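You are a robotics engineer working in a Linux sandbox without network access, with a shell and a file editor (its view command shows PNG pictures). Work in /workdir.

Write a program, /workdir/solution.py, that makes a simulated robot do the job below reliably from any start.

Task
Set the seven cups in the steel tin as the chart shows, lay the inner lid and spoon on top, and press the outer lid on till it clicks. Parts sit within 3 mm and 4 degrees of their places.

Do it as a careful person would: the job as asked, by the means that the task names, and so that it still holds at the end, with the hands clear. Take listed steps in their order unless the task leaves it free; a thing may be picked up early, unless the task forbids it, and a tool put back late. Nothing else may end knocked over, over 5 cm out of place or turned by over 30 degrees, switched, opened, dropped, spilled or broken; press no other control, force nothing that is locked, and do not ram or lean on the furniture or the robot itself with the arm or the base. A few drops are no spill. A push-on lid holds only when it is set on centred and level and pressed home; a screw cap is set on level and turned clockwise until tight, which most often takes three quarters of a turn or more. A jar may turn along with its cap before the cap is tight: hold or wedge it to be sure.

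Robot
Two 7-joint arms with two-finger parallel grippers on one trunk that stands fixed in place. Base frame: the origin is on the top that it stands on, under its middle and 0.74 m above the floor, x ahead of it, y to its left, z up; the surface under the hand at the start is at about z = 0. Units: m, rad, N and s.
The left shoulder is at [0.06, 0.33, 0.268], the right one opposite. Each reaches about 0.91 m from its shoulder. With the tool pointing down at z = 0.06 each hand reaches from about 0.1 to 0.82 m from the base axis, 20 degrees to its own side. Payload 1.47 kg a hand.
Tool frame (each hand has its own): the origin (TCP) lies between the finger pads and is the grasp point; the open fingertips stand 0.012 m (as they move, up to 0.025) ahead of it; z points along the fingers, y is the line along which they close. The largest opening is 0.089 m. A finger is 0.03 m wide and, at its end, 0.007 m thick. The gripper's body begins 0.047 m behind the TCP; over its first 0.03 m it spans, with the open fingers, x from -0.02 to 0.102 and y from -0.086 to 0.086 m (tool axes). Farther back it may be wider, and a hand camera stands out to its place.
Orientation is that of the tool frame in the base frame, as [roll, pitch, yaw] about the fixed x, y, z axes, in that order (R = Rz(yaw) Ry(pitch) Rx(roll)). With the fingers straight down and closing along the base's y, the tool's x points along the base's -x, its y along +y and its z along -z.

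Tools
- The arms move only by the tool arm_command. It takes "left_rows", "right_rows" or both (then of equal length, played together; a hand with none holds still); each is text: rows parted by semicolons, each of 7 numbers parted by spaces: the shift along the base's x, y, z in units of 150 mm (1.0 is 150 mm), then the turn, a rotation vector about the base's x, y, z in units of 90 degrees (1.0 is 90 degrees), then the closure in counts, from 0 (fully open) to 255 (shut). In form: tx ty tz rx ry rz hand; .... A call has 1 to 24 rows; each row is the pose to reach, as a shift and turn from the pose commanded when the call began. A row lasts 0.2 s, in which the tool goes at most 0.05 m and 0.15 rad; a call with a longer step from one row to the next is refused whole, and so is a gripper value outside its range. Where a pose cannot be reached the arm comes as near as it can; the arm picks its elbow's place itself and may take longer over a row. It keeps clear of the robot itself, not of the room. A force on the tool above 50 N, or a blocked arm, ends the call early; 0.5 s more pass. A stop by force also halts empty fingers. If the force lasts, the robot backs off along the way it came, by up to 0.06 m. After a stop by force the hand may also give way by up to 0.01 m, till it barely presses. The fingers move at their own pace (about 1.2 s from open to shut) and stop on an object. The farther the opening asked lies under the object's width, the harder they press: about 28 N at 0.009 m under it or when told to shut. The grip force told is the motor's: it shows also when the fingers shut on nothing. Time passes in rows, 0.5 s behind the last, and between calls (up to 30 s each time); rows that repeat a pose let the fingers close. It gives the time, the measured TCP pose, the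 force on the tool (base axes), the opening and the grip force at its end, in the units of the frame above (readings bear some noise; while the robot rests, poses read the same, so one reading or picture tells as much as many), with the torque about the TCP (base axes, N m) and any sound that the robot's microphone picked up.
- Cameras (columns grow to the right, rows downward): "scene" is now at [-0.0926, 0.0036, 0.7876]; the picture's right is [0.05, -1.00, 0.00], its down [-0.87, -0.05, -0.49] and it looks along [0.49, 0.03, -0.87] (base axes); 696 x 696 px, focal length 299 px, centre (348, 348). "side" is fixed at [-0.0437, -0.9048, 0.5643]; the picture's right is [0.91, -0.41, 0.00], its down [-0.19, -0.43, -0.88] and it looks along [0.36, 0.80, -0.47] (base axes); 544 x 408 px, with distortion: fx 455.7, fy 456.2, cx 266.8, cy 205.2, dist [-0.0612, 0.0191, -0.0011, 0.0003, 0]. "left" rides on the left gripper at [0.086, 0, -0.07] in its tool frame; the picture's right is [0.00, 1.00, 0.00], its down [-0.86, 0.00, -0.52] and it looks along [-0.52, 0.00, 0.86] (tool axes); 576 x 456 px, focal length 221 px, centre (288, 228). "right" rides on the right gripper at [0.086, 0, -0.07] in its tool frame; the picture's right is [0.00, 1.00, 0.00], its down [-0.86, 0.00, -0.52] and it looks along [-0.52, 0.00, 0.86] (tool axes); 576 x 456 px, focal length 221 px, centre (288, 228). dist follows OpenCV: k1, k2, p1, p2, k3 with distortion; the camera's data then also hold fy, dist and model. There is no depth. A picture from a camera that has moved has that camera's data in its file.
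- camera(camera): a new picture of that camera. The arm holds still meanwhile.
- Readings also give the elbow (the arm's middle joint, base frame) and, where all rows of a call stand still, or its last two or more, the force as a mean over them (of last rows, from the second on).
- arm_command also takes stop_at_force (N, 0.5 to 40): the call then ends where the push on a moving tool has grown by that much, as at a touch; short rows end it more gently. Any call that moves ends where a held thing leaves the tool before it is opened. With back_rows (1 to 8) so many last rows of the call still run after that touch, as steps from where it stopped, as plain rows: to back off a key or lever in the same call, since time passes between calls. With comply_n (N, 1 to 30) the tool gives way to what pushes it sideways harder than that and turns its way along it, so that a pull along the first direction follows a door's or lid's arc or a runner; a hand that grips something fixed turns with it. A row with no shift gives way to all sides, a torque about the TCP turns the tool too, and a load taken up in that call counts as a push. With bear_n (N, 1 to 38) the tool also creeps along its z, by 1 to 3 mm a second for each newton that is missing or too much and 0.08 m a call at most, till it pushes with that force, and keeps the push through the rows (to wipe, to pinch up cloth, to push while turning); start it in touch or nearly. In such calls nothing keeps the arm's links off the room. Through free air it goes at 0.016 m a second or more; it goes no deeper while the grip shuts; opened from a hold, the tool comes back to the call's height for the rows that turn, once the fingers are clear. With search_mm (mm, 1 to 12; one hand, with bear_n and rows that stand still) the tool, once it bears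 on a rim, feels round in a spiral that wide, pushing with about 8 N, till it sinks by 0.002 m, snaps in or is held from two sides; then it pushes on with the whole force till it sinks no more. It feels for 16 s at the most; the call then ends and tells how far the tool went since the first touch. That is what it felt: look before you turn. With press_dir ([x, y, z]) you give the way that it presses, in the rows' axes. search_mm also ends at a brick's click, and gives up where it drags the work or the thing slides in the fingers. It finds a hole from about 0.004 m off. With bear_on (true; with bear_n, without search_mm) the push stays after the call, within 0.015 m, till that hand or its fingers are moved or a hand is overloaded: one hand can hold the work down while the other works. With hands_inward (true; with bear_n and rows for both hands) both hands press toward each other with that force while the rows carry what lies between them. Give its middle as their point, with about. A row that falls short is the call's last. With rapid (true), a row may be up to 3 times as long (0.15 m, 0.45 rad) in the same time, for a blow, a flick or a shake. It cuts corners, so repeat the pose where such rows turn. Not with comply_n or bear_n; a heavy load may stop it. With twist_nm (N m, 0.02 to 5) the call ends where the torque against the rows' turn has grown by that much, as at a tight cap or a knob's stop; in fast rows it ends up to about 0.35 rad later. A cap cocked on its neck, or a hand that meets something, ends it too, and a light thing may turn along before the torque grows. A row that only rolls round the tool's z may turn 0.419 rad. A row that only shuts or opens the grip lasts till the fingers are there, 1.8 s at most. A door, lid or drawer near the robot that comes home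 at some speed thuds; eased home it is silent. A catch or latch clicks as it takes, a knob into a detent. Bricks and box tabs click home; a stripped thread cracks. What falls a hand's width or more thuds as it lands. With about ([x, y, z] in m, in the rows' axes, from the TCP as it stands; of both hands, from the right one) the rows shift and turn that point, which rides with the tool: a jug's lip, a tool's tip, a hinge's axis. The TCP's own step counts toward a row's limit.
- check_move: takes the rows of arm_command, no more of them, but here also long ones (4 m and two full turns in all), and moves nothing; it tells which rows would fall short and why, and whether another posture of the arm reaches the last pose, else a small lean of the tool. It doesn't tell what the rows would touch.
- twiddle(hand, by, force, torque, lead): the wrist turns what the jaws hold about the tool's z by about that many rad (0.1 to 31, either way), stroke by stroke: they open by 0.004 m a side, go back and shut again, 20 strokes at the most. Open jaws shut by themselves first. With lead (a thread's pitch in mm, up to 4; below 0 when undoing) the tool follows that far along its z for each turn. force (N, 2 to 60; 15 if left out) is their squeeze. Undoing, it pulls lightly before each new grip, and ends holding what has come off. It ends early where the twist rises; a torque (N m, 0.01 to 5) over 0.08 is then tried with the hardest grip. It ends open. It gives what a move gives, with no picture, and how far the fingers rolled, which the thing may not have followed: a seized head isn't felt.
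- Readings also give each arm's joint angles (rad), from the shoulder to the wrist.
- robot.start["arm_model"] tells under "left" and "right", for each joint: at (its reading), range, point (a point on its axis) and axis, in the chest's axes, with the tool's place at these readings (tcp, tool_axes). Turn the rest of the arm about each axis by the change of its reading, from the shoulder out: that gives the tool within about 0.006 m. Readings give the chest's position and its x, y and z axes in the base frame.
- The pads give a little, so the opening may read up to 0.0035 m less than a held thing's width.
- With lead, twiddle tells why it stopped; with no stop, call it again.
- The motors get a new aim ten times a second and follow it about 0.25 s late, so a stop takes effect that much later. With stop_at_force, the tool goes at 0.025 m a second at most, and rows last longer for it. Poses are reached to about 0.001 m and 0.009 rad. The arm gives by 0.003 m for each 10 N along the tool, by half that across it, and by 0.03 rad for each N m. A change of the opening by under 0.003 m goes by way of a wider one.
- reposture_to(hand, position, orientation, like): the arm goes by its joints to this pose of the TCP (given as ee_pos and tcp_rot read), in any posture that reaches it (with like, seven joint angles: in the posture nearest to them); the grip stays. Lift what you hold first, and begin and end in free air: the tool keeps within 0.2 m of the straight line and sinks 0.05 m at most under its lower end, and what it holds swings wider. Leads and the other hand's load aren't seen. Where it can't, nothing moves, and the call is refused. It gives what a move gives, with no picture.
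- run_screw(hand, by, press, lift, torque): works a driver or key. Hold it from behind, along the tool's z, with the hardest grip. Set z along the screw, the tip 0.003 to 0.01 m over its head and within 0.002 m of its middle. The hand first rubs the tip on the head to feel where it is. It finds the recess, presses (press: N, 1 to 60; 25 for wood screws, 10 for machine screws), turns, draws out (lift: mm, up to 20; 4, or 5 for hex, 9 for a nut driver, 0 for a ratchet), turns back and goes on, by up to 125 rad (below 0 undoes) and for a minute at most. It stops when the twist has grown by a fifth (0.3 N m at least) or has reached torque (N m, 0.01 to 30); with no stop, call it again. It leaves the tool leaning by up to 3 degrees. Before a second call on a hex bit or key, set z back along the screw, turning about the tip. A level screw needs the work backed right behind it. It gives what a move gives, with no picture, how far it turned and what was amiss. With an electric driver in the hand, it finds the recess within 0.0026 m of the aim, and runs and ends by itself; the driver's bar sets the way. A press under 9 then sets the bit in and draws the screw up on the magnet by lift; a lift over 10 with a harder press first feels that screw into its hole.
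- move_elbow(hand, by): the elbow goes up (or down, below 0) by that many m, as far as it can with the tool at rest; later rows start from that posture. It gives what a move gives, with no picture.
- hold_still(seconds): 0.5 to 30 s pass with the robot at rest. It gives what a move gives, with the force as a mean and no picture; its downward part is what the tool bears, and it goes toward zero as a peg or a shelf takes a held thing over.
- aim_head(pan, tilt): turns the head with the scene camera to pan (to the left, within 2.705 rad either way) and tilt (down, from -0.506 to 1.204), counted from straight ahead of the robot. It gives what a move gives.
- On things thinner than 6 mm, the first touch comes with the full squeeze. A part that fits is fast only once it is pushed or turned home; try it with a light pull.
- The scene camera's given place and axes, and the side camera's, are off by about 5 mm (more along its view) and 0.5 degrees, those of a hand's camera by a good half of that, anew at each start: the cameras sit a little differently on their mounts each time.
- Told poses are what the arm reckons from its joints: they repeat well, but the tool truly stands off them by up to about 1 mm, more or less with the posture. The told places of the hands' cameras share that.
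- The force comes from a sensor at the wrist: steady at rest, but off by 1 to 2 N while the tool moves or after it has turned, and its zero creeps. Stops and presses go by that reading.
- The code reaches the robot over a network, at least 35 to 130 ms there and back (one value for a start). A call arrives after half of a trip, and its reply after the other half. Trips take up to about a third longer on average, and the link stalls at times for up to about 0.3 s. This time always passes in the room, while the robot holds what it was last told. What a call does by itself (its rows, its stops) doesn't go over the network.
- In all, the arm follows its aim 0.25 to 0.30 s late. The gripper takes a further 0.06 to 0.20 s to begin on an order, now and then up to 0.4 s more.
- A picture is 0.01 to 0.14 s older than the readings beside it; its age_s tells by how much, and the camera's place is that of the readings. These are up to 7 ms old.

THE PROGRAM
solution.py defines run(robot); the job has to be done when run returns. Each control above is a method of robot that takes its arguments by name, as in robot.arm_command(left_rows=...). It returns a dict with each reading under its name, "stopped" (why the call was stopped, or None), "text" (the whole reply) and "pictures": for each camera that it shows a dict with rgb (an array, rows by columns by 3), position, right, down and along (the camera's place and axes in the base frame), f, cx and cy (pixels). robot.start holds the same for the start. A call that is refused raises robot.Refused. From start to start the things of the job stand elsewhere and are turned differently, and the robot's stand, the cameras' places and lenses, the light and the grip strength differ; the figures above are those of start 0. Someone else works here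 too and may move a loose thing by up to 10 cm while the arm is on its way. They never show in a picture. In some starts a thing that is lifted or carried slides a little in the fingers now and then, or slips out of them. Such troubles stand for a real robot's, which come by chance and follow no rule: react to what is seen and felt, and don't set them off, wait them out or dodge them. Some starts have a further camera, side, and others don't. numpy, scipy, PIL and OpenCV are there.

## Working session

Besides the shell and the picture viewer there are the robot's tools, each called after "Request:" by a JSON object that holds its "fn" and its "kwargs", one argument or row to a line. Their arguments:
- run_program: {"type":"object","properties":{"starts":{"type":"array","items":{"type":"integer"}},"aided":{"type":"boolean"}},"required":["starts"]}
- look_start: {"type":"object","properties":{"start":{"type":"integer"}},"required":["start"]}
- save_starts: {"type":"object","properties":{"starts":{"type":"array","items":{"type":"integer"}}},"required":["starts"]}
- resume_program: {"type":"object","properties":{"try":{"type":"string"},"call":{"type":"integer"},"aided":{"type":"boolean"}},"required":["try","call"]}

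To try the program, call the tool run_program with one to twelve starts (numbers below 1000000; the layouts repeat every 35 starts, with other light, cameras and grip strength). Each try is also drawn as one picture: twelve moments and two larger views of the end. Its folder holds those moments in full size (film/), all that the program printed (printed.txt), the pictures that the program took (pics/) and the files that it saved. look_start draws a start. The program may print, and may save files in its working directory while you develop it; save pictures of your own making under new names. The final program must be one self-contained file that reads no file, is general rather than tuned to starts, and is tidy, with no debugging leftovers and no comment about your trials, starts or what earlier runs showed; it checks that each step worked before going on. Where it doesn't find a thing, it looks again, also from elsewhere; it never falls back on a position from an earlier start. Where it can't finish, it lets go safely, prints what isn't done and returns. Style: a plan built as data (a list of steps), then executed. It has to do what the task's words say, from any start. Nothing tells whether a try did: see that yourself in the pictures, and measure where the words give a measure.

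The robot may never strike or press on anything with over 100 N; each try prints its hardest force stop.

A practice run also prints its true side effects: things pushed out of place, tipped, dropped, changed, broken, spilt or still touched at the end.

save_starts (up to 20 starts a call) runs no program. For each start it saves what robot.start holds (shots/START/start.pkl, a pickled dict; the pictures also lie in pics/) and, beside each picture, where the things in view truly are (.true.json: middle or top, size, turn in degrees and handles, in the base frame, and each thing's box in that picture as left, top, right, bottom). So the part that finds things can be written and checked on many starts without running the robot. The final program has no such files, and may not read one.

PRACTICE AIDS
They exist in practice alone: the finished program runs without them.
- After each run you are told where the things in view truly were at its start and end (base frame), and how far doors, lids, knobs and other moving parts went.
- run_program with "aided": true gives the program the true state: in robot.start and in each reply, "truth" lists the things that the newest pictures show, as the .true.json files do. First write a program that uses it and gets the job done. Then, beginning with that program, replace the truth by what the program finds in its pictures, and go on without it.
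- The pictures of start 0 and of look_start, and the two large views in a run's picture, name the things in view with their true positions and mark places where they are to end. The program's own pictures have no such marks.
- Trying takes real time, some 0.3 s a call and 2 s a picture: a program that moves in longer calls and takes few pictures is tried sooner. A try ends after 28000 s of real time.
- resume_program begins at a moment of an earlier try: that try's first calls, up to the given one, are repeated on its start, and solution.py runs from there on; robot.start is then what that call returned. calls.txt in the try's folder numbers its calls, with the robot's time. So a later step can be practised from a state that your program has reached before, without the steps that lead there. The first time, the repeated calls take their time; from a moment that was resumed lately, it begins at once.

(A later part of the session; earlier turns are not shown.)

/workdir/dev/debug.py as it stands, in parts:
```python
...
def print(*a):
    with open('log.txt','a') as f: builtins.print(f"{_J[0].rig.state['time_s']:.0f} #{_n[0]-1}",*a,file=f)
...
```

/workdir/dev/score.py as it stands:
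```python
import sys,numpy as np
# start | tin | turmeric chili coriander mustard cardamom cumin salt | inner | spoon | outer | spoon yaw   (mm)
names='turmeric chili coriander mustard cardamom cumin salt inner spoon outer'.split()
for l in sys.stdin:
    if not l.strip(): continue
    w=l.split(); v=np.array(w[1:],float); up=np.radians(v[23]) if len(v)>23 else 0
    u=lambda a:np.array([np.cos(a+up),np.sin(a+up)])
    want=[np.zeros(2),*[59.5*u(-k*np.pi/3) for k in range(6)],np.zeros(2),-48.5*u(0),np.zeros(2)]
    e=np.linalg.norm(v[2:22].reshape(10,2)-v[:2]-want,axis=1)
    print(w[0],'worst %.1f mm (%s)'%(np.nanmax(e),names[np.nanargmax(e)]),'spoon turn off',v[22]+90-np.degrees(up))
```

View /workdir/runs/060_start1079/film.png

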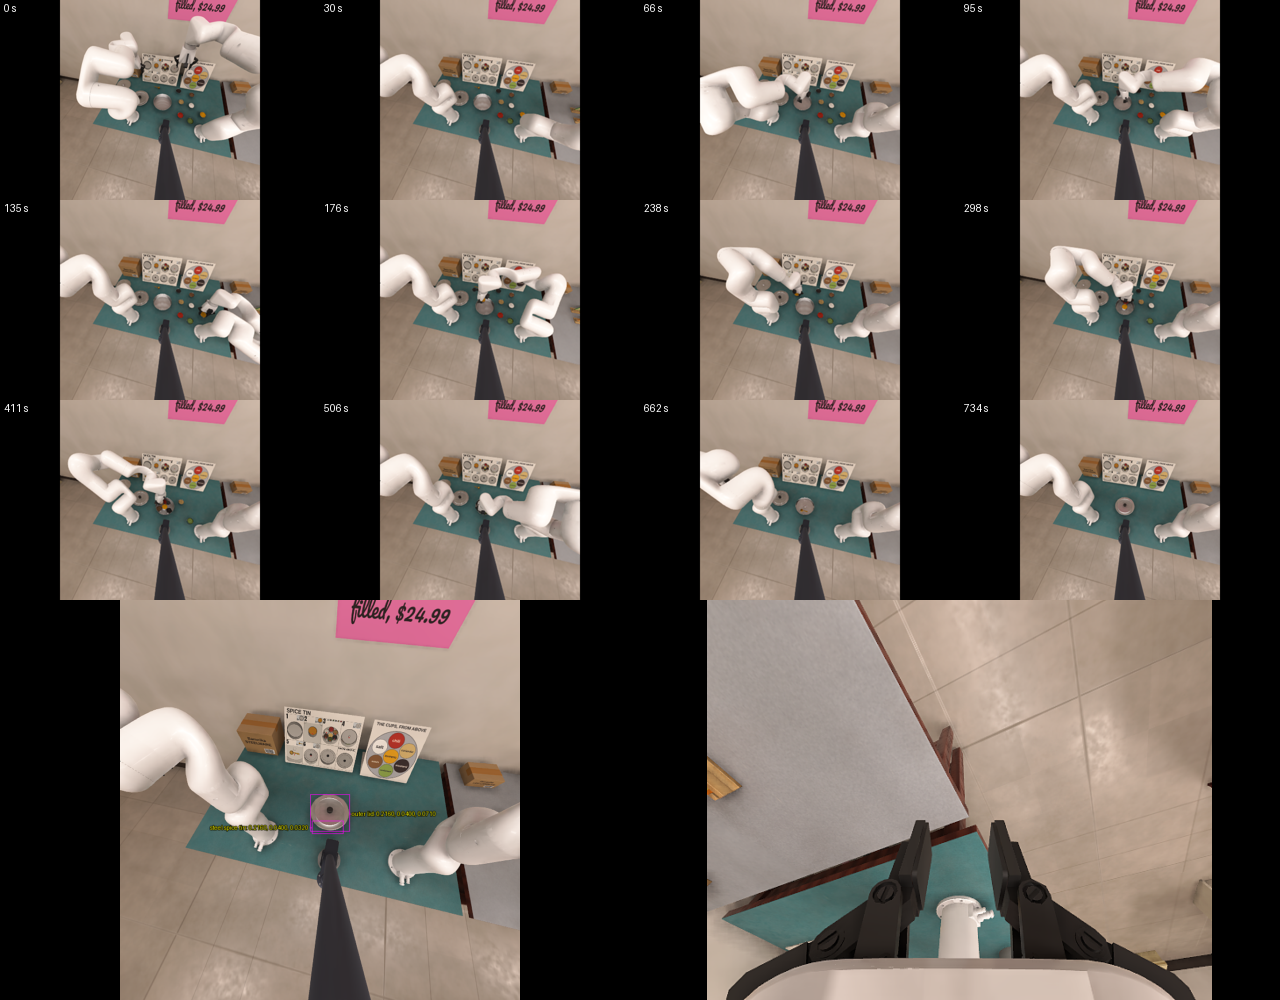

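Request:
{"fn": "run_program", "kwargs": {
  "starts": [1082,1083,1084,1085,1086,1087,1088,1089,1090,1091,1092,1093]
}}

```text
start 1082: the program ran to its end; ended at 680 s after 506 calls; force stops 0; side effects: none; picture: runs/061_start1082/film.png
truly, at the start (base frame, m): steel spice tin middle [0.3, 0.055, 0.032], turned -90.0 degrees; turmeric cup middle [0.443, -0.39, 0.018], turned 118.0 degrees; chili cup middle [0.37, -0.246, 0.018], turned 3.0 degrees; coriander cup middle [0.245, -0.361, 0.018], turned -68.0 degrees; mustard seed cup middle [0.139, 0.115, 0.018], turned 95.0 degrees; cardamom cup middle [0.348, -0.148, 0.018], turned 23.0 degrees; cumin cup middle [0.165, -0.205, 0.018], turned -129.0 degrees; salt cup middle [0.115, -0.006, 0.018], turned -108.0 degrees; inner lid middle [0.344, 0.536, 0.01], turned 23.0 degrees; brass spoon middle [0.444, 0.039, 0.007], turned -108.0 degrees; outer lid middle [0.307, 0.269, 0.018], turned -87.0 degrees; leaflet middle [0.602, 0.144, 0.133], turned -90.0 degrees; steelware carton middle [0.63, 0.545, 0.08], turned -88.0 degrees; spice chart middle [0.609, -0.225, 0.133], turned -90.0 degrees
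truly, at the end (base frame, m): steel spice tin middle [0.301, 0.054, 0.032], turned -90.0 degrees; turmeric cup middle [0.301, 0.054, 0.022], turned -159.0 degrees; chili cup middle [0.361, 0.054, 0.022], turned -43.0 degrees; coriander cup middle [0.331, 0.003, 0.022], turned 44.0 degrees; mustard seed cup middle [0.272, 0.001, 0.022], turned 177.0 degrees; cardamom cup middle [0.241, 0.054, 0.022], turned 81.0 degrees; cumin cup middle [0.271, 0.106, 0.022], turned -100.0 degrees; salt cup middle [0.33, 0.106, 0.022], turned 169.0 degrees; inner lid middle [0.302, 0.055, 0.05], turned -66.0 degrees; brass spoon middle [0.253, 0.054, 0.05], turned -90.0 degrees; outer lid middle [0.301, 0.054, 0.071], turned -124.0 degrees

start 1083: the program ran to its end; ended at 782 s after 597 calls; force stops 0; side effects: none; picture: runs/061_start1083/film.png
truly, at the start (base frame, m): steel spice tin middle [0.25, 0.005, 0.032], turned -90.0 degrees; turmeric cup middle [0.288, -0.36, 0.018], turned -77.0 degrees; chili cup middle [0.386, -0.481, 0.018], turned -144.0 degrees; coriander cup middle [0.099, 0.058, 0.018], turned -120.0 degrees; mustard seed cup middle [0.059, -0.148, 0.018], turned 63.0 degrees; cardamom cup middle [0.199, -0.327, 0.018], turned -106.0 degrees; cumin cup middle [0.363, -0.175, 0.018], turned 144.0 degrees; salt cup middle [0.249, -0.204, 0.018], turned -106.0 degrees; inner lid middle [0.27, 0.496, 0.01], turned 60.0 degrees; brass spoon middle [0.395, -0.08, 0.007], turned -20.0 degrees; outer lid middle [0.252, 0.239, 0.018], turned -80.0 degrees; leaflet middle [0.55, 0.096, 0.133], turned -91.0 degrees; spice chart middle [0.557, -0.277, 0.133], turned -93.0 degrees
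truly, at the end (base frame, m): steel spice tin middle [0.251, 0.005, 0.032], turned -90.0 degrees; turmeric cup middle [0.251, 0.005, 0.022], turned -9.0 degrees; chili cup middle [0.311, 0.004, 0.022], turned -115.0 degrees; coriander cup middle [0.281, -0.045, 0.022], turned -165.0 degrees; mustard seed cup middle [0.221, -0.045, 0.022], turned 78.0 degrees; cardamom cup middle [0.191, 0.006, 0.022], turned -105.0 degrees; cumin cup middle [0.221, 0.056, 0.022], turned -125.0 degrees; salt cup middle [0.282, 0.056, 0.022], turned 142.0 degrees; inner lid middle [0.251, 0.006, 0.05], turned -37.0 degrees; brass spoon middle [0.202, 0.005, 0.05], turned -90.0 degrees; outer lid middle [0.251, 0.005, 0.071], turned -42.0 degrees; orange panel middle [0.23, -0.929, 0.064], turned -90.0 degrees
lay chili: the chili does not show where it should

start 1084: the program ran to its end; ended at 690 s after 531 calls; force stops 0; side effects: none; picture: runs/061_start1084/film.png
truly, at the start (base frame, m): steel spice tin middle [0.276, -0.133, 0.032], turned 174.0 degrees; turmeric cup middle [0.291, -0.47, 0.018], turned -149.0 degrees; chili cup middle [0.412, -0.452, 0.018], turned -53.0 degrees; coriander cup middle [0.283, -0.318, 0.018], turned 54.0 degrees; mustard seed cup middle [0.192, -0.614, 0.018], turned -16.0 degrees; cardamom cup middle [0.085, -0.48, 0.018], turned -11.0 degrees; cumin cup middle [0.444, -0.215, 0.018], turned 67.0 degrees; salt cup middle [0.188, -0.398, 0.018], turned 13.0 degrees; inner lid middle [0.337, 0.338, 0.01], turned 129.0 degrees; brass spoon middle [0.419, -0.096, 0.007], turned 90.0 degrees; outer lid middle [0.241, 0.095, 0.018], turned -94.0 degrees; leaflet middle [0.611, -0.026, 0.133], turned -90.0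 degrees
truly, at the end (base frame, m): steel spice tin middle [0.277, -0.134, 0.032], turned 174.0 degrees; turmeric cup middle [0.277, -0.134, 0.022], turned -73.0 degrees; chili cup middle [0.337, -0.134, 0.022], turned -30.0 degrees; coriander cup middle [0.307, -0.185, 0.022], turned 32.0 degrees; mustard seed cup middle [0.248, -0.185, 0.022], turned 112.0 degrees; cardamom cup middle [0.217, -0.134, 0.022], turned 63.0 degrees; cumin cup middle [0.246, -0.081, 0.022], turned -175.0 degrees; salt cup middle [0.306, -0.083, 0.022], turned 67.0 degrees; inner lid middle [0.276, -0.135, 0.05], turned 62.0 degrees; brass spoon middle [0.227, -0.134, 0.05], turned -90.0 degrees; outer lid middle [0.277, -0.134, 0.071], turned -109.0 degrees
lay cumin: the cumin does not show where it should

start 1085: the program ran to its end; ended at 613 s after 470 calls; force stops 0; side effects: none; picture: runs/061_start1085/film.png
truly, at the start (base frame, m): steel spice tin middle [0.206, -0.064, 0.032], turned -94.0 degrees; turmeric cup middle [0.383, -0.373, 0.018], turned 72.0 degrees; chili cup middle [0.27, -0.463, 0.018], turned 83.0 degrees; coriander cup middle [0.387, -0.115, 0.018], turned -74.0 degrees; mustard seed cup middle [0.395, -0.282, 0.018], turned -111.0 degrees; cardamom cup middle [0.252, -0.282, 0.018], turned -81.0 degrees; cumin cup middle [0.391, -0.485, 0.018], turned 17.0 degrees; salt cup middle [0.126, -0.221, 0.018], turned -51.0 degrees; inner lid middle [0.405, 0.454, 0.01], turned -62.0 degrees; brass spoon middle [0.403, 0.152, 0.007], turned -80.0 degrees; outer lid middle [0.233, 0.213, 0.018], turned -88.0 degrees; leaflet middle [0.609, 0.055, 0.133], turned -90.0 degrees; spice chart middle [0.596, -0.324, 0.133],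 turned -85.0 degrees
truly, at the end (base frame, m): steel spice tin middle [0.206, -0.063, 0.032], turned -94.0 degrees; turmeric cup middle [0.206, -0.064, 0.022], turned 87.0 degrees; chili cup middle [0.266, -0.063, 0.022], turned 116.0 degrees; coriander cup middle [0.236, -0.115, 0.022], turned 18.0 degrees; mustard seed cup middle [0.176, -0.115, 0.022], turned -58.0 degrees; cardamom cup middle [0.146, -0.063, 0.022], turned -97.0 degrees; cumin cup middle [0.177, -0.01, 0.022], turned 164.0 degrees; salt cup middle [0.236, -0.013, 0.022], turned -80.0 degrees; inner lid middle [0.207, -0.063, 0.05], turned -160.0 degrees; brass spoon middle [0.159, -0.063, 0.05], turned -91.0 degrees; outer lid middle [0.206, -0.063, 0.071], turned -43.0 degrees

start 1086: the program ran to its end; ended at 860 s after 636 calls; force stops 0; side effects: none; picture: runs/061_start1086/film.png
truly, at the start (base frame, m): steel spice tin middle [0.384, -0.067, 0.032], turned 91.0 degrees; turmeric cup middle [0.266, -0.258, 0.018], turned -106.0 degrees; chili cup middle [0.173, -0.196, 0.018], turned 78.0 degrees; coriander cup middle [0.232, -0.435, 0.018], turned 72.0 degrees; mustard seed cup middle [0.374, -0.248, 0.018], turned -12.0 degrees; cardamom cup middle [0.145, -0.056, 0.018], turned 111.0 degrees; cumin cup middle [0.335, -0.425, 0.018], turned -163.0 degrees; salt cup middle [0.081, -0.193, 0.018], turned 153.0 degrees; inner lid middle [0.346, 0.439, 0.01], turned -173.0 degrees; brass spoon middle [0.444, 0.135, 0.007], turned 164.0 degrees; outer lid middle [0.249, 0.181, 0.018], turned -116.0 degrees; spice chart middle [0.603, -0.351, 0.133], turned -87.0 degrees; leaflet middle [0.612, 0.063, 0.133], turned -88.0 degrees
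truly, at the end (base frame, m): steel spice tin middle [0.384, -0.068, 0.032], turned 91.0 degrees; turmeric cup middle [0.384, -0.068, 0.022], turned -35.0 degrees; chili cup middle [0.445, -0.067, 0.022], turned 146.0 degrees; coriander cup middle [0.413, -0.119, 0.022], turned 126.0 degrees; mustard seed cup middle [0.354, -0.119, 0.022], turned 17.0 degrees; cardamom cup middle [0.325, -0.068, 0.022], turned -173.0 degrees; cumin cup middle [0.355, -0.017, 0.022], turned -19.0 degrees; salt cup middle [0.413, -0.016, 0.022], turned -23.0 degrees; inner lid middle [0.385, -0.068, 0.05], turned 112.0 degrees; brass spoon middle [0.336, -0.068, 0.05], turned -89.0 degrees; outer lid middle [0.384, -0.068, 0.071], turned -131.0 degrees
lay turmeric: the turmeric does not show where it should
lay cardamom: stopped in row 5 (right hand): the held thing left the tool; the commanded pose is now the measured one
lay spoon: the spoon needs another grip where it stands
lay spoon: stopped in row 3 (right hand): the held thing left the tool; the commanded pose is now the measured one

start 1087: the program ran to its end; ended at 818 s after 604 calls; force stops 0; side effects: none; picture: runs/061_start1087/film.png
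truly, at the start (base frame, m): steel spice tin middle [0.277, -0.16, 0.032], turned -98.0 degrees; turmeric cup middle [0.351, -0.446, 0.018], turned -159.0 degrees; chili cup middle [0.252, -0.335, 0.018], turned -157.0 degrees; coriander cup middle [0.051, -0.437, 0.018], turned -122.0 degrees; mustard seed cup middle [0.226, -0.6, 0.018], turned -107.0 degrees; cardamom cup middle [0.426, -0.335, 0.018], turned -38.0 degrees; cumin cup middle [0.426, -0.201, 0.018], turned 178.0 degrees; salt cup middle [0.427, -0.568, 0.018], turned 164.0 degrees; inner lid middle [0.34, 0.335, 0.01], turned -87.0 degrees; brass spoon middle [0.464, -0.101, 0.007], turned -125.0 degrees; outer lid middle [0.33, 0.083, 0.018], turned -97.0 degrees; leaflet middle [0.614, -0.061, 0.133], turned -90.0 degrees
truly, at the end (base frame, m): steel spice tin middle [0.278, -0.161, 0.032], turned -98.0 degrees; turmeric cup middle [0.278, -0.16, 0.022], turned -98.0 degrees; chili cup middle [0.337, -0.161, 0.022], turned -114.0 degrees; coriander cup middle [0.308, -0.213, 0.022], turned -58.0 degrees; mustard seed cup middle [0.247, -0.213, 0.022], turned 20.0 degrees; cardamom cup middle [0.218, -0.162, 0.022], turned -44.0 degrees; cumin cup middle [0.248, -0.11, 0.022], turned -69.0 degrees; salt cup middle [0.308, -0.11, 0.022], turned -112.0 degrees; inner lid middle [0.278, -0.163, 0.05], turned -152.0 degrees; brass spoon middle [0.23, -0.162, 0.05], turned -90.0 degrees; outer lid middle [0.278, -0.161, 0.071], turned -118.0 degrees
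lay salt: stopped in row 5 (right hand): the held thing left the tool; the commanded pose is now the measured one
lay coriander: stopped in row 8 (right hand): the held thing left the tool; the commanded pose is now the measured one
lay inner lid: the inner lid has slipped out

start 1088: the program ran to its end; ended at 767 s after 544 calls; force stops 0; side effects: none; picture: runs/061_start1088/film.png
truly, at the start (base frame, m): steel spice tin middle [0.294, 0.126, 0.032], turned -4.0 degrees; turmeric cup middle [0.363, -0.214, 0.018], turned 67.0 degrees; chili cup middle [0.236, -0.372, 0.018], turned -95.0 degrees; coriander cup middle [0.153, -0.229, 0.018], turned 52.0 degrees; mustard seed cup middle [0.298, -0.085, 0.018], turned -114.0 degrees; cardamom cup middle [0.169, -0.08, 0.018], turned -134.0 degrees; cumin cup middle [0.425, -0.037, 0.018], turned -101.0 degrees; salt cup middle [0.396, -0.342, 0.018], turned 83.0 degrees; inner lid middle [0.272, 0.601, 0.01], turned -22.0 degrees; brass spoon middle [0.441, 0.214, 0.007], turned -60.0 degrees; outer lid middle [0.275, 0.342, 0.018], turned -89.0 degrees; leaflet middle [0.604, 0.22, 0.133], turned -87.0 degrees; spice chart middle [0.609, -0.175, 0.133], turned -90.0 degrees; steelware carton middle [0.63, 0.595, 0.08], turned -88.0 degrees
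truly, at the end (base frame, m): steel spice tin middle [0.294, 0.125, 0.032], turned -4.0 degrees; turmeric cup middle [0.295, 0.126, 0.022], turned 105.0 degrees; chili cup middle [0.353, 0.125, 0.022], turned -80.0 degrees; coriander cup middle [0.323, 0.073, 0.022], turned 129.0 degrees; mustard seed cup middle [0.263, 0.074, 0.022], turned -174.0 degrees; cardamom cup middle [0.234, 0.126, 0.022], turned 156.0 degrees; cumin cup middle [0.265, 0.178, 0.022], turned -117.0 degrees; salt cup middle [0.325, 0.176, 0.022], turned 141.0 degrees; inner lid middle [0.295, 0.125, 0.05], turned -112.0 degrees; brass spoon middle [0.246, 0.125, 0.05], turned -90.0 degrees; outer lid middle [0.294, 0.125, 0.071], turned -133.0 degrees
lay salt: stopped in row 5 (right hand): the held thing left the tool; the commanded pose is now the measured one
close outer lid: the outer lid needs another grip where it stands

start 1089: the program ran to its end; ended at 649 s after 497 calls; force stops 0; side effects: none; picture: runs/061_start1089/film.png
truly, at the start (base frame, m): steel spice tin middle [0.279, 0.05, 0.032], turned -82.0 degrees; turmeric cup middle [0.123, -0.138, 0.018], turned -90.0 degrees; chili cup middle [0.362, -0.403, 0.018], turned 174.0 degrees; coriander cup middle [0.402, -0.141, 0.018], turned -52.0 degrees; mustard seed cup middle [0.192, -0.261, 0.018], turned -86.0 degrees; cardamom cup middle [0.227, -0.117, 0.018], turned -100.0 degrees; cumin cup middle [0.449, 0.099, 0.018], turned -66.0 degrees; salt cup middle [0.269, -0.309, 0.018], turned 175.0 degrees; inner lid middle [0.359, 0.555, 0.01], turned 55.0 degrees; brass spoon middle [0.394, 0.279, 0.007], turned -38.0 degrees; outer lid middle [0.233, 0.298, 0.018], turned -91.0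 degrees; spice chart middle [0.609, -0.225, 0.133], turned -90.0 degrees; leaflet middle [0.611, 0.144, 0.133], turned -89.0 degrees
truly, at the end (base frame, m): steel spice tin middle [0.279, 0.05, 0.032], turned -82.0 degrees; turmeric cup middle [0.28, 0.05, 0.022], turned -69.0 degrees; chili cup middle [0.339, 0.05, 0.022], turned -171.0 degrees; coriander cup middle [0.31, -0.002, 0.022], turned -60.0 degrees; mustard seed cup middle [0.249, -0.001, 0.022], turned -72.0 degrees; cardamom cup middle [0.22, 0.05, 0.022], turned -30.0 degrees; cumin cup middle [0.25, 0.102, 0.022], turned -80.0 degrees; salt cup middle [0.309, 0.101, 0.022], turned 92.0 degrees; inner lid middle [0.279, 0.05, 0.05], turned -35.0 degrees; brass spoon middle [0.231, 0.051, 0.05], turned -90.0 degrees; outer lid middle [0.279, 0.05, 0.071], turned -128.0 degrees

start 1090: the program ran to its end; ended at 602 s after 461 calls; force stops 0; side effects: none; picture: runs/061_start1090/film.png
truly, at the start (base frame, m): steel spice tin middle [0.204, -0.028, 0.032], turned -172.0 degrees; turmeric cup middle [0.341, -0.435, 0.018], turned -144.0 degrees; chili cup middle [0.41, -0.335, 0.018], turned 36.0 degrees; coriander cup middle [0.313, -0.244, 0.018], turned 11.0 degrees; mustard seed cup middle [0.218, -0.311, 0.018], turned 62.0 degrees; cardamom cup middle [0.372, -0.062, 0.018], turned -91.0 degrees; cumin cup middle [0.411, -0.231, 0.018], turned -152.0 degrees; salt cup middle [0.138, -0.183, 0.018], turned -103.0 degrees; inner lid middle [0.237, 0.491, 0.01], turned -8.0 degrees; brass spoon middle [0.395, 0.05, 0.007], turned 37.0 degrees; outer lid middle [0.306, 0.234, 0.018], turned -64.0 degrees; leaflet middle [0.617, 0.162, 0.133], turned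 -90.0 degrees; spice chart middle [0.616, -0.237, 0.133], turned -90.0 degrees
truly, at the end (base frame, m): steel spice tin middle [0.205, -0.028, 0.032], turned -172.0 degrees; turmeric cup middle [0.205, -0.028, 0.022], turned -53.0 degrees; chili cup middle [0.264, -0.028, 0.022], turned 51.0 degrees; coriander cup middle [0.235, -0.08, 0.022], turned 116.0 degrees; mustard seed cup middle [0.175, -0.08, 0.022], turned 69.0 degrees; cardamom cup middle [0.146, -0.028, 0.022], turned -130.0 degrees; cumin cup middle [0.176, 0.024, 0.022], turned -47.0 degrees; salt cup middle [0.235, 0.023, 0.022], turned 152.0 degrees; inner lid middle [0.205, -0.029, 0.05], turned -120.0 degrees; brass spoon middle [0.157, -0.028, 0.05], turned -90.0 degrees; outer lid middle [0.205, -0.028, 0.071], turned -108.0 degrees

start 1091: the program ran to its end; ended at 772 s after 580 calls; force stops 0; side effects: none; picture: runs/061_start1091/film.png
truly, at the start (base frame, m): steel spice tin middle [0.282, -0.249, 0.032], turned -95.0 degrees; turmeric cup middle [0.315, -0.406, 0.018], turned 22.0 degrees; chili cup middle [0.434, -0.683, 0.018], turned 100.0 degrees; coriander cup middle [0.169, -0.411, 0.018], turned 173.0 degrees; mustard seed cup middle [0.326, -0.505, 0.018], turned 76.0 degrees; cardamom cup middle [0.136, -0.526, 0.018], turned 61.0 degrees; cumin cup middle [0.445, -0.428, 0.018], turned -18.0 degrees; salt cup middle [0.223, -0.602, 0.018], turned -89.0 degrees; inner lid middle [0.327, 0.243, 0.01], turned -29.0 degrees; brass spoon middle [0.432, -0.165, 0.007], turned -116.0 degrees; outer lid middle [0.219, -0.016, 0.018], turned -86.0 degrees; leaflet middle [0.617, -0.135, 0.133], turned -90.0 degrees
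truly, at the end (base frame, m): steel spice tin middle [0.283, -0.249, 0.032], turned -95.0 degrees; turmeric cup middle [0.282, -0.249, 0.022], turned 89.0 degrees; chili cup middle [0.342, -0.249, 0.022], turned 146.0 degrees; coriander cup middle [0.313, -0.3, 0.022], turned 148.0 degrees; mustard seed cup middle [0.254, -0.301, 0.022], turned 100.0 degrees; cardamom cup middle [0.223, -0.249, 0.022], turned -118.0 degrees; cumin cup middle [0.253, -0.198, 0.022], turned 117.0 degrees; salt cup middle [0.312, -0.198, 0.022], turned 33.0 degrees; inner lid middle [0.283, -0.249, 0.05], turned -67.0 degrees; brass spoon middle [0.234, -0.25, 0.05], turned -89.0 degrees; outer lid middle [0.283, -0.249, 0.071], turned -123.0 degrees

start 1092: the program ran to its end; ended at 685 s after 525 calls; force stops 0; side effects: none; picture: runs/061_start1092/film.png
truly, at the start (base frame, m): steel spice tin middle [0.259, -0.028, 0.032], turned -92.0 degrees; turmeric cup middle [0.352, -0.314, 0.018], turned 119.0 degrees; chili cup middle [0.405, -0.468, 0.018], turned 10.0 degrees; coriander cup middle [0.127, -0.19, 0.018], turned 60.0 degrees; mustard seed cup middle [0.303, -0.485, 0.018], turned 4.0 degrees; cardamom cup middle [0.186, -0.395, 0.018], turned 168.0 degrees; cumin cup middle [0.387, -0.22, 0.018], turned 49.0 degrees; salt cup middle [0.311, -0.402, 0.018], turned -86.0 degrees; inner lid middle [0.362, 0.437, 0.01], turned 87.0 degrees; brass spoon middle [0.432, 0.061, 0.007], turned 30.0 degrees; outer lid middle [0.25, 0.22, 0.018], turned -82.0 degrees; leaflet middle [0.596, 0.066, 0.133], turned -92.0 degrees; spice chart middle [0.614, -0.315, 0.133], turned -90.0 degrees
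truly, at the end (base frame, m): steel spice tin middle [0.259, -0.027, 0.032], turned -92.0 degrees; turmeric cup middle [0.26, -0.028, 0.022], turned 165.0 degrees; chili cup middle [0.32, -0.028, 0.022], turned 33.0 degrees; coriander cup middle [0.29, -0.078, 0.022], turned 58.0 degrees; mustard seed cup middle [0.23, -0.079, 0.022], turned 116.0 degrees; cardamom cup middle [0.2, -0.028, 0.022], turned 159.0 degrees; cumin cup middle [0.231, 0.024, 0.022], turned 154.0 degrees; salt cup middle [0.289, 0.024, 0.022], turned -11.0 degrees; inner lid middle [0.26, -0.028, 0.05], turned 12.0 degrees; brass spoon middle [0.211, -0.027, 0.05], turned -90.0 degrees; outer lid middle [0.259, -0.027, 0.071], turned -34.0 degrees
lay turmeric: the turmeric does not show where it should
close outer lid: the outer lid has slipped out

start 1093: the program ran to its end; ended at 676 s after 515 calls; force stops 0; side effects: none; picture: runs/061_start1093/film.png
truly, at the start (base frame, m): steel spice tin middle [0.278, -0.133, 0.032], turned -87.0 degrees; turmeric cup middle [0.303, -0.517, 0.018], turned 80.0 degrees; chili cup middle [0.18, -0.423, 0.018], turned -162.0 degrees; coriander cup middle [0.49, -0.31, 0.018], turned -162.0 degrees; mustard seed cup middle [0.427, -0.489, 0.018], turned -97.0 degrees; cardamom cup middle [0.077, -0.213, 0.018], turned -58.0 degrees; cumin cup middle [0.358, -0.401, 0.018], turned -145.0 degrees; salt cup middle [0.27, -0.305, 0.018], turned -45.0 degrees; inner lid middle [0.364, 0.318, 0.01], turned 89.0 degrees; brass spoon middle [0.413, -0.107, 0.007], turned -75.0 degrees; outer lid middle [0.27, 0.1, 0.018], turned 5.0 degrees; leaflet middle [0.581, -0.019, 0.133], turned -86.0 degrees; spice chart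 middle [0.586, -0.513, 0.133], turned -87.0 degrees
truly, at the end (base frame, m): steel spice tin middle [0.278, -0.134, 0.032], turned -87.0 degrees; turmeric cup middle [0.278, -0.134, 0.022], turned 162.0 degrees; chili cup middle [0.339, -0.133, 0.022], turned 146.0 degrees; coriander cup middle [0.308, -0.185, 0.022], turned -131.0 degrees; mustard seed cup middle [0.248, -0.185, 0.022], turned -24.0 degrees; cardamom cup middle [0.218, -0.134, 0.022], turned 146.0 degrees; cumin cup middle [0.248, -0.082, 0.022], turned -11.0 degrees; salt cup middle [0.308, -0.082, 0.022], turned -129.0 degrees; inner lid middle [0.279, -0.134, 0.05], turned 21.0 degrees; brass spoon middle [0.23, -0.134, 0.05], turned -90.0 degrees; outer lid middle [0.278, -0.134, 0.071], turned -18.0 degrees
lay mustard: the mustard does not show where it should
```

```bash
cd /workdir/dev; python3 score.py <<'E'
1082 301 54 301 54 361 54 331 3 272 1 241 54 271 106 330 106 302 55 253 54 301 54 -90
1083 251 5 251 5 311 4 281 -45 221 -45 191 6 221 56 282 56 251 6 202 5 251 5 -90
1084 277 -134 277 -134 337 -134 307 -185 248 -185 217 -134 246 -81 306 -83 276 -135 227 -134 277 -134 -90
1085 206 -63 206 -64 266 -63 236 -115 176 -115 146 -63 177 -10 236 -13 207 -63 159 -63 206 -63 -91
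1086 384 -68 384 -68 445 -67 413 -119 354 -119 325 -68 355 -17 413 -16 385 -68 336 -68 384 -68 -89
1087 278 -161 278 -160 337 -161 308 -213 247 -213 218 -162 248 -110 308 -110 278 -163 230 -162 278 -161 -90
1088 294 125 295 126 353 125 323 73 263 74 234 126 265 178 325 176 295 125 246 125 294 125 -90
1089 279 50 280 50 339 50 310 -2 249 -1 220 50 250 102 309 101 279 50 231 51 279 50 -90
1090 205 -28 205 -28 264 -28 235 -80 175 -80 146 -28 176 24 235 23 205 -29 157 -28 205 -28 -90
1091 283 -249 282 -249 342 -249 313 -300 254 -301 223 -249 253 -198 312 -198 283 -249 234 -250 283 -249 -89
1092 259 -27 260 -28 320 -28 290 -78 230 -79 200 -28 231 24 289 24 260 -28 211 -27 259 -27 -90
1093 278 -134 278 -134 339 -133 308 -185 248 -185 218 -134 248 -82 308 -82 279 -134 230 -134 278 -134 -90
E
cmp ../solution.py final_060.py && echo same; cmp ../solution.py ../runs/061_start1093/solution.py && echo same_as_run
grep -nE "open\(|pickle|truth|import os|print\(" ../solution.py; grep -niE "#.*(start [0-9]|trial|tried|run [0-9]|earlier|debug|todo)" ../solution.py
./py - <<'E'
import ast,re
s=open('/workdir/solution.py').read(); t=ast.parse(s)
names=[n.name for n in ast.walk(t) if isinstance(n,(ast.FunctionDef,ast.ClassDef))]+[x.id for n in t.body if isinstance(n,ast.Assign) for y in n.targets for x in ast.walk(y) if isinstance(x,ast.Name)]+[a.asname or a.name for n in t.body if isinstance(n,(ast.Import,ast.ImportFrom)) for a in n.names]
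print('unused:',[n for n in names if len(re.findall(r'\b'+n+r'\b',s))<2]); print(len(s.splitlines()),'lines')
E
echo "tries with slips:"; grep -lE "left the tool|slipped out" ../runs/06[01]_start*/printed.txt | wc -l; cat ../runs/06[01]_start*/printed.txt | grep -cE "left the tool|slipped out"; grep -l "Not done" ../runs/06[01]_start*/printed.txt | wc -l
```

```text
1082 worst 1.7 mm (mustard) spoon turn off 0.0
1083 worst 1.5 mm (mustard) spoon turn off 0.0
1084 worst 1.9 mm (cumin) spoon turn off 0.0
1085 worst 1.7 mm (cumin) spoon turn off -1.0
1086 worst 1.8 mm (chili) spoon turn off 1.0
1087 worst 2.0 mm (inner) spoon turn off 0.0
1088 worst 1.7 mm (cumin) spoon turn off 0.0
1089 worst 1.3 mm (coriander) spoon turn off 0.0
1090 worst 1.0 mm (inner) spoon turn off 0.0
1091 worst 1.1 mm (spoon) spoon turn off 1.0
1092 worst 1.8 mm (cumin) spoon turn off 0.0
1093 worst 1.8 mm (chili) spoon turn off 0.0
same
same_as_run
1767:                print(f"{step.action} {step.part}: {setback}")
1793:        print(f"Nothing is packed: {setback}")
1802:        print("Not done:", ", ".join(f"{step.action} {step.part}" for step in plan))
unused: ['__missing__']
1802 lines
tries with slips:
10
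17
0
```

View /workdir/runs/061_start1092/film.png

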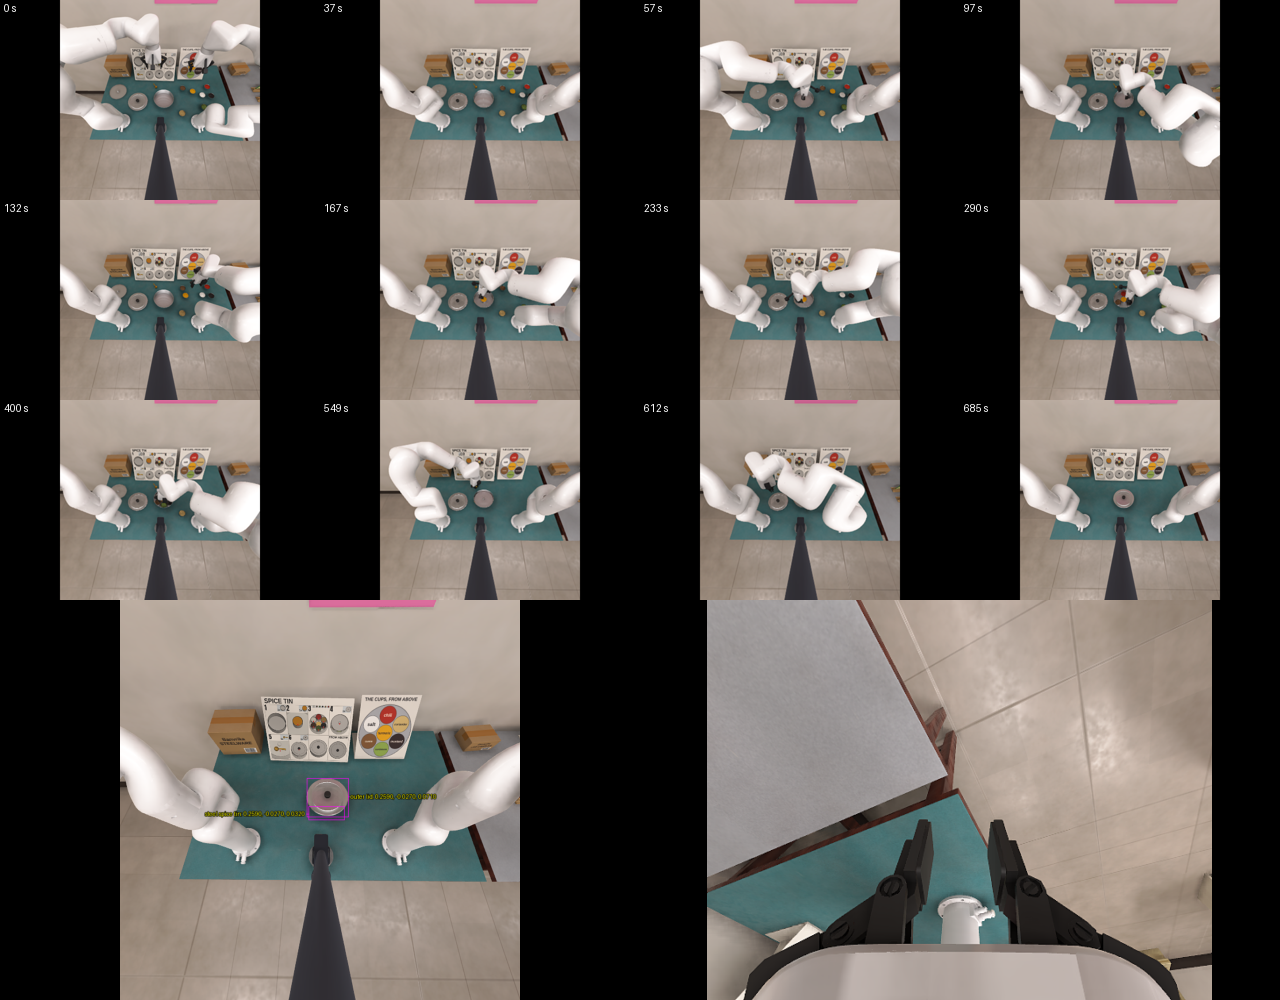

